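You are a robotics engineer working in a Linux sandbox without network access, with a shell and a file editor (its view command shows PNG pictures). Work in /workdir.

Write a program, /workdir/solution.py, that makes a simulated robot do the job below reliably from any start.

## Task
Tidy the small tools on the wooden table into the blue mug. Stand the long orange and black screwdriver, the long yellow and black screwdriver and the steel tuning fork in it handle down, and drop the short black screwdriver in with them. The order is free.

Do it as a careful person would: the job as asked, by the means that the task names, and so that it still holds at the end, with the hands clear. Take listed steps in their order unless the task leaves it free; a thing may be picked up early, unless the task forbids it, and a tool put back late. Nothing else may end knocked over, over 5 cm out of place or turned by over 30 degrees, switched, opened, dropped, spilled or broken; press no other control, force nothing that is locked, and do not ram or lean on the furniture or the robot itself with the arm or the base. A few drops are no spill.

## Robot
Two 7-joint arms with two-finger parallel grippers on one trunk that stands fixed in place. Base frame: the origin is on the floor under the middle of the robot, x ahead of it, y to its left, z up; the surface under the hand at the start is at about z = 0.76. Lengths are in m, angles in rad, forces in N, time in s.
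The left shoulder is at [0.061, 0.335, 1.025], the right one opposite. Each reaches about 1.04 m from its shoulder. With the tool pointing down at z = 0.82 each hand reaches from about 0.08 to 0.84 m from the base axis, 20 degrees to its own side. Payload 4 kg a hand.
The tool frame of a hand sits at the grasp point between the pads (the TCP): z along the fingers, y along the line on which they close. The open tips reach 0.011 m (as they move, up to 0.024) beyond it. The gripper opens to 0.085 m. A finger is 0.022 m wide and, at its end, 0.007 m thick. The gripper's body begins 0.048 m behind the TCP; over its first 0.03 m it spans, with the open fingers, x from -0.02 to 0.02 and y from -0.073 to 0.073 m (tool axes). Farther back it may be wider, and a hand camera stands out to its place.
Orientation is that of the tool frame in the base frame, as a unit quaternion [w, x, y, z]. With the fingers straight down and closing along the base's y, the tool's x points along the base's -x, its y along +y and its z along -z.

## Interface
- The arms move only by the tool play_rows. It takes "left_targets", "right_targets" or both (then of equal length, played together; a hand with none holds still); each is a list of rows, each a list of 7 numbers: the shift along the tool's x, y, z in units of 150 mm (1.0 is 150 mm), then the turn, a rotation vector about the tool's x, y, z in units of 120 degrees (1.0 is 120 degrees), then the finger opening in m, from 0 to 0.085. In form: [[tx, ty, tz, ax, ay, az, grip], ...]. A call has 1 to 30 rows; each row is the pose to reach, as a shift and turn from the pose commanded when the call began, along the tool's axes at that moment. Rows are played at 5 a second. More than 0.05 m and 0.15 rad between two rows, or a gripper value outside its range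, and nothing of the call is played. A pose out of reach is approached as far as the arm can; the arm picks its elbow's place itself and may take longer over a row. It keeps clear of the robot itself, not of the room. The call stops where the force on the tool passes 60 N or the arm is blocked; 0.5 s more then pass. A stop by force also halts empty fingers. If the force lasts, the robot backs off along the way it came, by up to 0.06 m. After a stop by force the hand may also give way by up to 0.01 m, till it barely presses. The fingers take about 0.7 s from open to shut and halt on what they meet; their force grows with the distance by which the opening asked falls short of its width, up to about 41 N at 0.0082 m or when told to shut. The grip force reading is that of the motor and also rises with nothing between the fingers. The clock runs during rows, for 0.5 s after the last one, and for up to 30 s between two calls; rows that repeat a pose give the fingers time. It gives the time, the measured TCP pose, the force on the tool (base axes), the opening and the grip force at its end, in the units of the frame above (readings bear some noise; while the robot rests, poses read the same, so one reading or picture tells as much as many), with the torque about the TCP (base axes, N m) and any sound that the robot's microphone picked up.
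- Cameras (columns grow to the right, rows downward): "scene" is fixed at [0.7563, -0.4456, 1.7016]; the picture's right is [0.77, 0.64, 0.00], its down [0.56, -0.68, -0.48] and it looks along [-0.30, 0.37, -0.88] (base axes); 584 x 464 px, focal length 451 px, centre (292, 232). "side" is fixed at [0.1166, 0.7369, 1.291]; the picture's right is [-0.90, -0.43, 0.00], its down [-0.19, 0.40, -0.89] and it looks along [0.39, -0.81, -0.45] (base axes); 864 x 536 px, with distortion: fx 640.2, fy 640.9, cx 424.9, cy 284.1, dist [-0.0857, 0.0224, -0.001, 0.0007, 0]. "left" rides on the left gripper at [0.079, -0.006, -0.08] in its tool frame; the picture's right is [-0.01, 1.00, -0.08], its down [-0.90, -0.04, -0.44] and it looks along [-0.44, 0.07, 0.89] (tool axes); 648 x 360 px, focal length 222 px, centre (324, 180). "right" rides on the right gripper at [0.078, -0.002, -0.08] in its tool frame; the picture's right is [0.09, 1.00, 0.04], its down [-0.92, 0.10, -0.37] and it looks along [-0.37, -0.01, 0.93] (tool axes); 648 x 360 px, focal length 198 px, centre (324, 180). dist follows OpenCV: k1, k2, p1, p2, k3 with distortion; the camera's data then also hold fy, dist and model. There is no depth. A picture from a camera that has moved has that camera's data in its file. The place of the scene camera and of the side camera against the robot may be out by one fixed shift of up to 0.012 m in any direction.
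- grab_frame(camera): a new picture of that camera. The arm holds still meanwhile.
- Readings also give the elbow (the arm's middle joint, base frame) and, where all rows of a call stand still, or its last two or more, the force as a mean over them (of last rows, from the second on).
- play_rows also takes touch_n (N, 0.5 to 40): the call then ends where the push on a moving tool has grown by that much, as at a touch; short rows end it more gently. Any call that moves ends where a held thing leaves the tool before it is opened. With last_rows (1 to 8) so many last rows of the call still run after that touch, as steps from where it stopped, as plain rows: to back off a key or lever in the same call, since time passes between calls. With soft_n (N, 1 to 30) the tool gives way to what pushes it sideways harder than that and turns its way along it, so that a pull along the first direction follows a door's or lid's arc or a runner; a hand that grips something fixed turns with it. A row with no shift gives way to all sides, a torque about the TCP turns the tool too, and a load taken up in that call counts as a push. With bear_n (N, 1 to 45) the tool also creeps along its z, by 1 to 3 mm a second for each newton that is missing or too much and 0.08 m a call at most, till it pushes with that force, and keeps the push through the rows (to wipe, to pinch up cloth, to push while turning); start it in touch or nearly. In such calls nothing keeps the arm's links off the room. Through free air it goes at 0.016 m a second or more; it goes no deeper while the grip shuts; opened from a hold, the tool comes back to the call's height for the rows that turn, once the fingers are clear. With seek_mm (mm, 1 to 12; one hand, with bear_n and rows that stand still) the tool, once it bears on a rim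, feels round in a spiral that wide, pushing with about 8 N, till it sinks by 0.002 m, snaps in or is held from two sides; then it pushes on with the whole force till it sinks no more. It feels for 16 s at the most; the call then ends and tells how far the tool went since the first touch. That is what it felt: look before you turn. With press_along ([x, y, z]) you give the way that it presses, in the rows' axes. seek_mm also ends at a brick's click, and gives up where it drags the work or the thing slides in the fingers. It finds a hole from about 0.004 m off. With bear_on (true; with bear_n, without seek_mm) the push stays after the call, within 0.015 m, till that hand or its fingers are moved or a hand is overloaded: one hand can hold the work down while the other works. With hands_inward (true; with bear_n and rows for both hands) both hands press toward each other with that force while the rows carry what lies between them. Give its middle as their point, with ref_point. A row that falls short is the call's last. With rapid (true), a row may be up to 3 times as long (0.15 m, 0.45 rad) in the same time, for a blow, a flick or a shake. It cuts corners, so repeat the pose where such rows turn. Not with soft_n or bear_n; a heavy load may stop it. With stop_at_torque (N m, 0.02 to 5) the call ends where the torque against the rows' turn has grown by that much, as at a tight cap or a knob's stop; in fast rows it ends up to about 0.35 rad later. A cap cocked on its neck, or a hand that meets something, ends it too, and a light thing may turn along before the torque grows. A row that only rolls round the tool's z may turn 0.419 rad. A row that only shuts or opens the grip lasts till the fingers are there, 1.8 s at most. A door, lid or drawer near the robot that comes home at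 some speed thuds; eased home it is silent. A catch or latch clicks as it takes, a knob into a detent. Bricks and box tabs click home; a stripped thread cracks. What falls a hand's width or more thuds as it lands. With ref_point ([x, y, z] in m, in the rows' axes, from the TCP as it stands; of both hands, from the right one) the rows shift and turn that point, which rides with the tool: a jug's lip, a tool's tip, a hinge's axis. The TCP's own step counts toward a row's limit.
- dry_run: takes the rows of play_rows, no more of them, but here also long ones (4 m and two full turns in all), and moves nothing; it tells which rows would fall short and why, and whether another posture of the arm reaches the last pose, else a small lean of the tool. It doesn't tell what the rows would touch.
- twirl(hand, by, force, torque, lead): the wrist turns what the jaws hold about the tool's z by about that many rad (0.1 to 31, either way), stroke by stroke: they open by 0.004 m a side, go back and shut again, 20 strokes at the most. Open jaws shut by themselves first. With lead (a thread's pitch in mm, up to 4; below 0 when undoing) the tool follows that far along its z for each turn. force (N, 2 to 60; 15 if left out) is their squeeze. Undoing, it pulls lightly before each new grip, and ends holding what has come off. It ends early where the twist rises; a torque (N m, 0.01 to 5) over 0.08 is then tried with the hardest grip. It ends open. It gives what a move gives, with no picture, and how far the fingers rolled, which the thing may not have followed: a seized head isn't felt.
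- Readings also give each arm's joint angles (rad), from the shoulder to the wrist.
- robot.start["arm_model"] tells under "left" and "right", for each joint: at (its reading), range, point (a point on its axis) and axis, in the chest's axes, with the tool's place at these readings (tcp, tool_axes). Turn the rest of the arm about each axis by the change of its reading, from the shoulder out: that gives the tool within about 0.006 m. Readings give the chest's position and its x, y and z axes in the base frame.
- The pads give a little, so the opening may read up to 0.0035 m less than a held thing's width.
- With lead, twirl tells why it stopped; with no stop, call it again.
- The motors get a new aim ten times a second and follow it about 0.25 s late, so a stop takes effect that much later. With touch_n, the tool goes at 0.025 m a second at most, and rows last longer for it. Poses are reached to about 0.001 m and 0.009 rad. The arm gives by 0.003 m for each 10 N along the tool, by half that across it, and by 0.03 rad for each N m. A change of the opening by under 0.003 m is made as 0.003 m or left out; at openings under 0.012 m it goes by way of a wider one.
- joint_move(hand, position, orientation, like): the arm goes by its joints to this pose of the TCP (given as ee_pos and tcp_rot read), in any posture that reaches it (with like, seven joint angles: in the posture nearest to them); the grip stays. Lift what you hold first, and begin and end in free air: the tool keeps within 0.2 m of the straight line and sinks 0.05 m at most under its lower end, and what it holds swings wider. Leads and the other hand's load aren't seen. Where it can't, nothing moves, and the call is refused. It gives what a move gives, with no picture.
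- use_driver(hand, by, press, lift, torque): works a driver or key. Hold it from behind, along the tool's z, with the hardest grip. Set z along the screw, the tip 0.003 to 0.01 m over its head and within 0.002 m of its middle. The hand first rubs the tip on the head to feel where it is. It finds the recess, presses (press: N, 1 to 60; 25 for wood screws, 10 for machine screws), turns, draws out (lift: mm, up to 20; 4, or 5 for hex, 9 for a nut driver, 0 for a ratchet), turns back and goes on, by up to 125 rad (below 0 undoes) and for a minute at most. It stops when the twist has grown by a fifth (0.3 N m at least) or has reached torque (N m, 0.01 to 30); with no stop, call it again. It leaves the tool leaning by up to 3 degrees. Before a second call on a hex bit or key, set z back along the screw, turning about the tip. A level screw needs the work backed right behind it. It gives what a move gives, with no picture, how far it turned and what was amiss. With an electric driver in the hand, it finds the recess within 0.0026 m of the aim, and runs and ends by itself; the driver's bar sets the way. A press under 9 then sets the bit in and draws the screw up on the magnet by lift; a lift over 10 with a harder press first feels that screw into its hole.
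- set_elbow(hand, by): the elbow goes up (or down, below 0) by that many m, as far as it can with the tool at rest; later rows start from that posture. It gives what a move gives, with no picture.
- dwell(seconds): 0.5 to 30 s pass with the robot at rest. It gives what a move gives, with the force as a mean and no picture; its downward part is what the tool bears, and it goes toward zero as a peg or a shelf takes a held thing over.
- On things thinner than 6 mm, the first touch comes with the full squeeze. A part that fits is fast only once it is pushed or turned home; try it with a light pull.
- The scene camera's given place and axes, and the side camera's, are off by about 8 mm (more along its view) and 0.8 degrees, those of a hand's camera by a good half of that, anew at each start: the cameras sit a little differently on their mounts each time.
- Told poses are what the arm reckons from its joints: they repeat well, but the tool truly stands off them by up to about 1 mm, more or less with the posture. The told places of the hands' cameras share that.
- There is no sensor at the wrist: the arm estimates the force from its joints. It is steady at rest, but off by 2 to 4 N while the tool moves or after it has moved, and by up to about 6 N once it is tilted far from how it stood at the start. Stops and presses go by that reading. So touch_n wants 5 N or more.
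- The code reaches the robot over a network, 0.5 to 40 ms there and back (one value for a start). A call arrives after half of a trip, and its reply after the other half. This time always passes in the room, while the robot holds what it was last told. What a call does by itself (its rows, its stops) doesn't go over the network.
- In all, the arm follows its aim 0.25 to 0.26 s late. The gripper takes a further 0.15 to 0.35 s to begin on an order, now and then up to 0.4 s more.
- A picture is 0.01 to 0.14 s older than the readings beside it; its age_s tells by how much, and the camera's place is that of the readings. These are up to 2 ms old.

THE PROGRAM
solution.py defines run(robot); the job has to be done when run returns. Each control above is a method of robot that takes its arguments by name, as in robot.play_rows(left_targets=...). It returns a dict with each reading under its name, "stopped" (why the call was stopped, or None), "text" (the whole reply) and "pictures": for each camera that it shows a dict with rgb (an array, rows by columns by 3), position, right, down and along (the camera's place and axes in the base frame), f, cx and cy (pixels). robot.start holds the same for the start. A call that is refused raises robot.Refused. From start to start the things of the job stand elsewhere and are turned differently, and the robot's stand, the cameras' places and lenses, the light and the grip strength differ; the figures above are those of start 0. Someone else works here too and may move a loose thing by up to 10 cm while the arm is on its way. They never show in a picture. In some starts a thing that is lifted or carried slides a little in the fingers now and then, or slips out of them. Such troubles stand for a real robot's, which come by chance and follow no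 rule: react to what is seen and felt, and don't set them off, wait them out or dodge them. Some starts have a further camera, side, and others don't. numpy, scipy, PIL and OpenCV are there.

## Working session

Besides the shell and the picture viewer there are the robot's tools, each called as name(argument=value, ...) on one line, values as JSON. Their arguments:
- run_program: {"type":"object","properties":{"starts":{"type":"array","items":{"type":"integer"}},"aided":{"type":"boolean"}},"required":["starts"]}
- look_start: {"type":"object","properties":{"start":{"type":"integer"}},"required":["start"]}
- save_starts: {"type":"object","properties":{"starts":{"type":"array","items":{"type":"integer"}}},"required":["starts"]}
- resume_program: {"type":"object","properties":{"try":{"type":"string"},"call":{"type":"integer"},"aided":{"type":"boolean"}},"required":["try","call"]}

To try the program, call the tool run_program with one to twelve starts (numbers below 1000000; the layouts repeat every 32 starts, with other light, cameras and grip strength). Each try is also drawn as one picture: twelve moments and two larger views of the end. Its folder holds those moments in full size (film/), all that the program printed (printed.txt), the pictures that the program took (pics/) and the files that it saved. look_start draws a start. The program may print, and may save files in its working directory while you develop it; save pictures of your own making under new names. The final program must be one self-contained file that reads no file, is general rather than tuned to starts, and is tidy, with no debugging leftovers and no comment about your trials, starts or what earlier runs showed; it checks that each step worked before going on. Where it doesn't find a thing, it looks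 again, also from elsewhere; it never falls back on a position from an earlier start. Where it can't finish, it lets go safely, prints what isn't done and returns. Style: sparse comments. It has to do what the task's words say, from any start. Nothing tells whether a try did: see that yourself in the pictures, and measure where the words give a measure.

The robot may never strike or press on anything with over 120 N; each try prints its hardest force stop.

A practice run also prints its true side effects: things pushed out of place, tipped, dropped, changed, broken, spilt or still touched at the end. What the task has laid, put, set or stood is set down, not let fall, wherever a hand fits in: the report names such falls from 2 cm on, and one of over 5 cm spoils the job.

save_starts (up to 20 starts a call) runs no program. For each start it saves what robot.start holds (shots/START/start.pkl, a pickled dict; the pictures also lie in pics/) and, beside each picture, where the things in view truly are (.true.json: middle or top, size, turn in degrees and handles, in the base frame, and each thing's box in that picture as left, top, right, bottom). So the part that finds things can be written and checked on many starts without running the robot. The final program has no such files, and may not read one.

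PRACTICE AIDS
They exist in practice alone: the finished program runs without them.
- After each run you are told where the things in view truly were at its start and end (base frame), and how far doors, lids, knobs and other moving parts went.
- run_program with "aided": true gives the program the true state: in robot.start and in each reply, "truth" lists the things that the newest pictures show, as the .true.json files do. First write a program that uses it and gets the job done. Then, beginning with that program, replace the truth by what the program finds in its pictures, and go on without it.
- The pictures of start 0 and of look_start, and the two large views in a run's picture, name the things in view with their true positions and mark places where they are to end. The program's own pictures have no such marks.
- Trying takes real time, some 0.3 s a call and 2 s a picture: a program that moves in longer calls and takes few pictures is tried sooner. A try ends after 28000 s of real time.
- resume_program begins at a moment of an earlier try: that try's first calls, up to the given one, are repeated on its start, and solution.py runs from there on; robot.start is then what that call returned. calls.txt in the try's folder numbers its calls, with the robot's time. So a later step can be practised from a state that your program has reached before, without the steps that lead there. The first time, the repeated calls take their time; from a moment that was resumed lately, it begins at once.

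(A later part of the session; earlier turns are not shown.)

View /tmp/m.png

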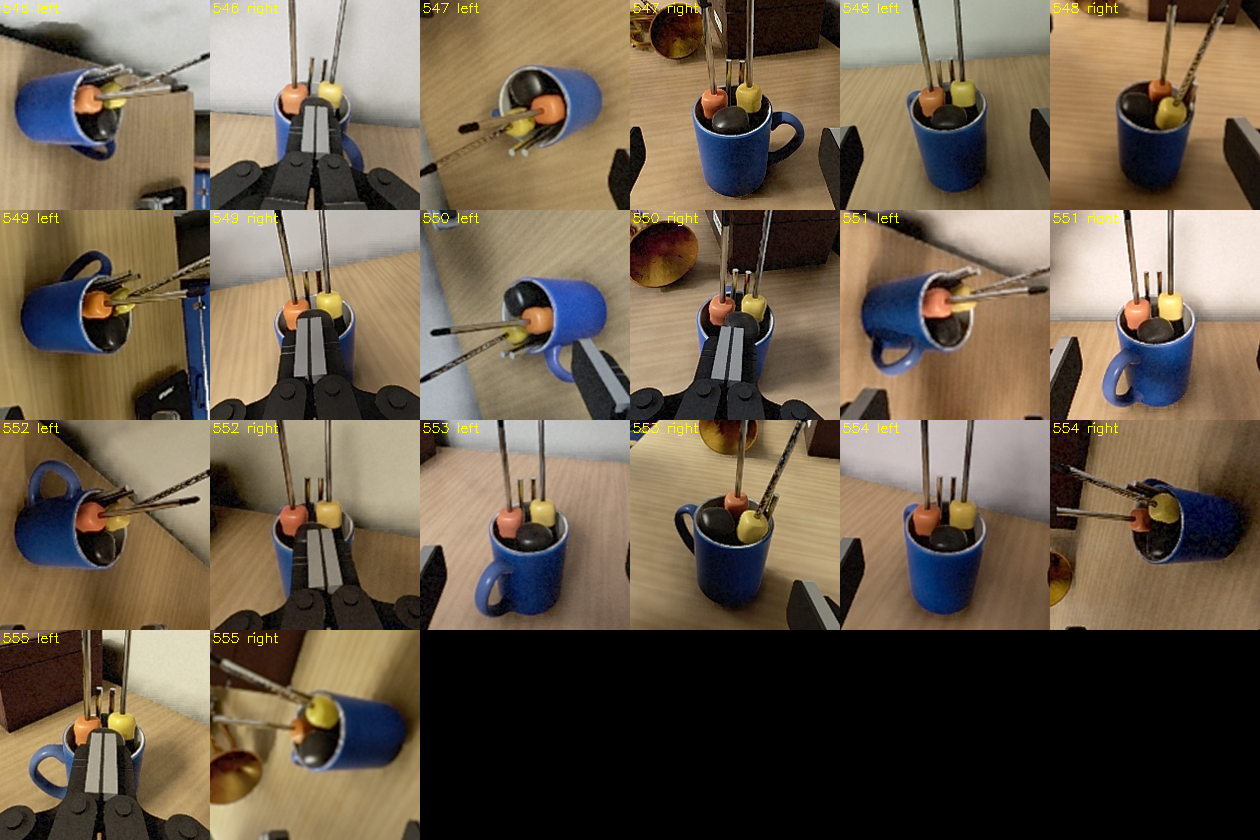

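```bash
cd /workdir && python3 - <<'E'
import glob,cv2,numpy as np
ims=[]
for d in sorted(glob.glob('runs/05[5789]_*')):
    N=sorted(f.split('/')[-1][:-4] for f in glob.glob(d+'/pics/*.png')); G=[]; last=-5
    for n in N:
        i=int(n[:3])
        if i<17: continue
        if i>last+1: G.append([])
        G[-1].append(n); last=i
    K=[''.join(n[4].upper() for n in g) for g in G]
    for k in range(2,len(K)-1):
        if K[k]=='LRS' and len(K[k-1])==1 and len(K[k-2])==1 and K[k+1]!='LRS':
            cam=G[k-1][0][4:]
            for n in G[k-1][0],[x for x in G[k] if x[4:]==cam][0]:
                im=cv2.imread(f'{d}/pics/{n}.png'); im=cv2.resize((255*(im/255.)**.7).astype(np.uint8),(324,180)); cv2.putText(im,d[-3:]+' '+n,(2,12),0,.45,(0,255,255)); ims.append(im)
            break
while len(ims)%4: ims.append(ims[0]*0)
cv2.imwrite('/tmp/m.png',np.vstack([np.hstack(ims[i:i+4]) for i in range(0,len(ims),4)]))
E
ls runs/059_start546/pics | grep png | tr '\n' ' '; echo; sed -n 62,100p runs/059_start546/calls.txt | tr '\n' ';'
```

```text
000_left.png 000_right.png 000_scene.png 000_side.png 002_left.png 003_right.png 004_scene.png 006_left.png 007_right.png 010_left.png 011_right.png 013_left.png 014_right.png 017_left.png 018_right.png 027_left.png 028_scene.png 031_left.png 036_left.png 051_left.png 052_right.png 053_scene.png 055_left.png 056_right.png 057_scene.png 067_left.png 068_right.png 069_scene.png 079_left.png 080_scene.png 083_left.png 087_left.png 092_left.png 094_right.png 095_scene.png 098_left.png 099_scene.png 102_left.png 105_left.png 119_left.png 120_right.png 121_scene.png 123_left.png 124_right.png 125_scene.png 135_left.png 136_right.png 137_scene.png 146_right.png 147_scene.png 150_right.png 153_right.png 166_left.png 167_right.png 168_scene.png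 170_left.png 171_right.png 172_scene.png 186_left.png 187_right.png 188_scene.png 196_right.png 197_scene.png 200_right.png 203_right.png 215_left.png 216_right.png 217_scene.png 219_left.png 220_right.png 221_scene.png 228_left.png 229_right.png 230_scene.png 235_left.png 236_right.png 237_scene.png 
62 130.6 s joint_move;63 133.4 s joint_move;64 134.3 s play_rows;65 134.3 s grab_frame;66 134.4 s grab_frame;67 135.9 s play_rows;68 139.2 s play_rows;69 139.2 s grab_frame;70 140.1 s play_rows;71 142.4 s play_rows;72 142.4 s grab_frame;73 144.1 s play_rows;74 145.2 s play_rows;75 146.9 s play_rows;76 149.4 s joint_move;77 150.1 s grab_frame;78 150.2 s grab_frame;79 150.3 s grab_frame;80 153.9 s joint_move;81 155.8 s play_rows;82 155.8 s grab_frame;83 155.9 s grab_frame;84 157.3 s play_rows;85 160.6 s play_rows;86 160.6 s grab_frame;87 161.5 s play_rows;88 163.8 s play_rows;89 163.8 s grab_frame;90 165.5 s play_rows;91 166.6 s play_rows;92 168.3 s play_rows;93 170.4 s joint_move;94 172.5 s joint_move;95 175.4 s joint_move;96 177.7 s joint_move;97 181.3 s joint_move;98 184.7 s joint_move;99 188.0 s joint_move;100 188.0 s grab_frame;
```

View /tmp/m.png

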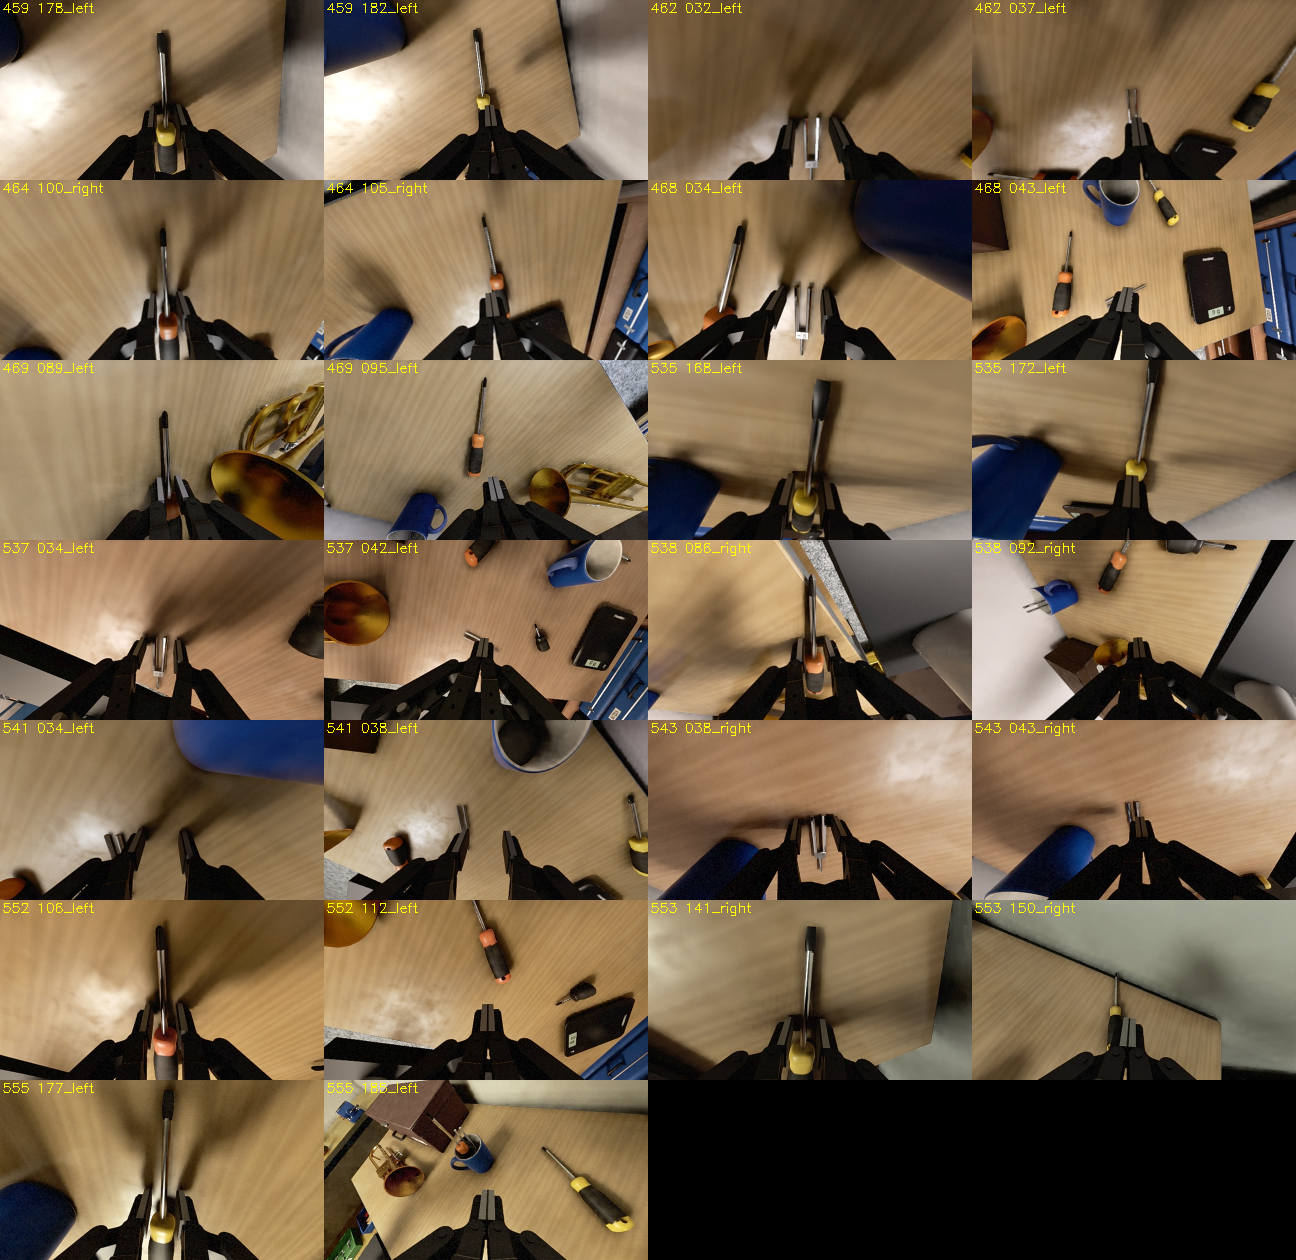

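```bash
cd /workdir && python3 - <<'E'
import glob,cv2,numpy as np
ims=[]
def add(d,n):
    im=cv2.imread(f'{d}/pics/{n}.png'); im=cv2.resize((255*(im/255.)**.7).astype(np.uint8),(320,180)); cv2.putText(im,d[-3:]+' '+n,(2,12),0,.45,(0,255,255)); ims.append(im)
add('runs/059_start546','087_left'); add('runs/059_start546','092_left')
d='runs/058_start541'
N=sorted(f.split('/')[-1][:-4] for f in glob.glob(d+'/pics/*.png')); G=[]; last=-5
for n in N:
    i=int(n[:3])
    if i<40: continue
    if i>last+1: G.append([])
    G[-1].append(n); last=i
K=[''.join(n[4].upper() for n in g) for g in G]
for k in range(2,len(K)-1):
    if K[k]=='LRS' and len(K[k-1])==1 and len(K[k-2])==1 and K[k+1]!='LRS' and len(ims)<8:
        cam=G[k-1][0][4:]
        for n in G[k-1][0],[x for x in G[k] if x[4:]==cam][0]: add(d,n)
top=np.vstack([np.hstack(ims[i:i+4]) for i in (0,4)])
cv2.imwrite('/tmp/m.png',np.vstack([top,cv2.imread('runs/059_start555/film.png')[600:]]))
E
cmp solution.py dev/solution_055.py && echo unchanged; grep -nE "open\(|pickle|imwrite|imread|print\(|truth|^import|^from" solution.py; grep -n "#" solution.py | grep -v -- "-----"
```

```text
unchanged
2:import itertools
3:from collections import Counter, namedtuple
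4:from contextlib import suppress
6:import cv2
7:import numpy as np
8:from scipy import ndimage
9:from scipy.spatial.distance import cdist
10:from scipy.spatial.transform import Rotation
1919:        print(f"Not done: no tool is in the mug ({why}).")
1925:        print(f"Not done: the {shape.name} is not down in the mug ({why}).")
515:            # Seen end on, its outline shrinks onto any one edge.
563:    # A tool's shadow looks much like the tool, so try to both sides as well.
690:    # The black slab could be taken for the short screwdriver, and its glossy edge for the fork.
764:                # Little is seen behind and beyond a box at the wall, so that counts as taken.
1357:        # Little but the short one's butt shows, so that has to be black in every picture.
1684:        # Each step aside may drag the mug a little, so they are given up after two jams.
```

View /tmp/m.png

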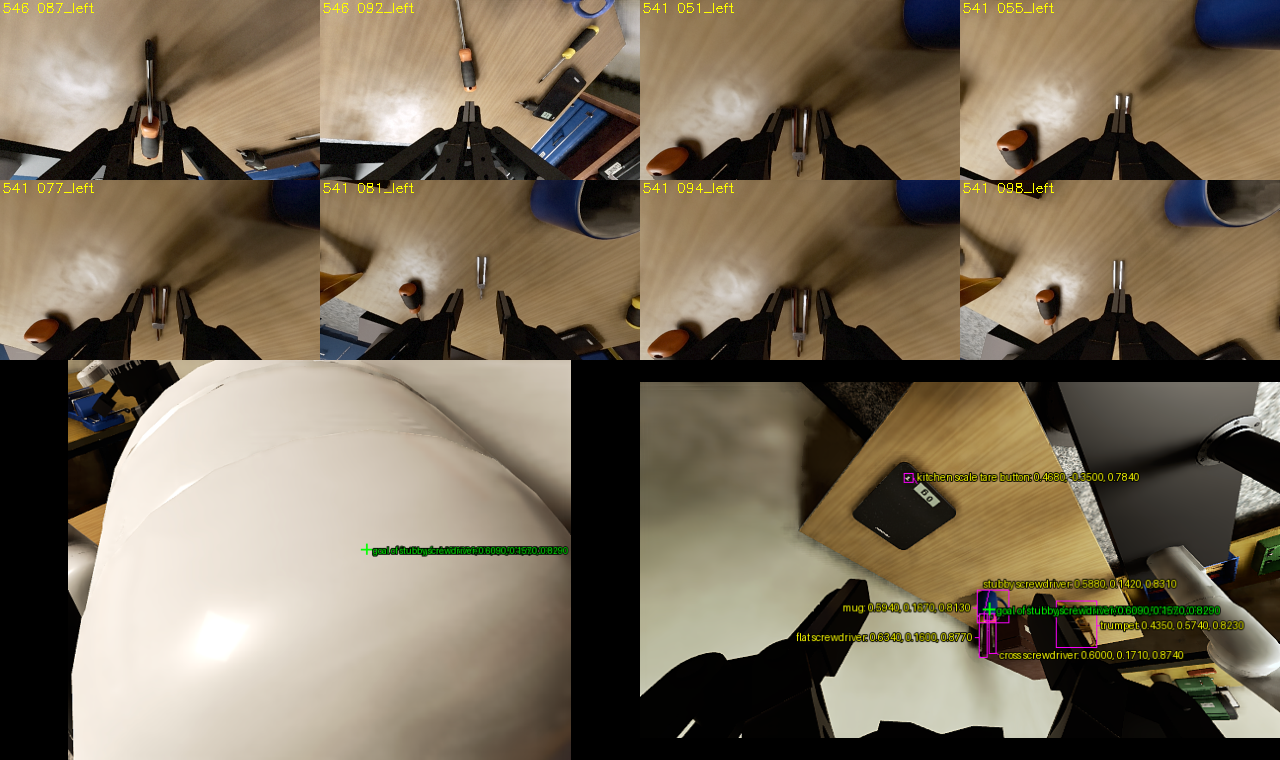

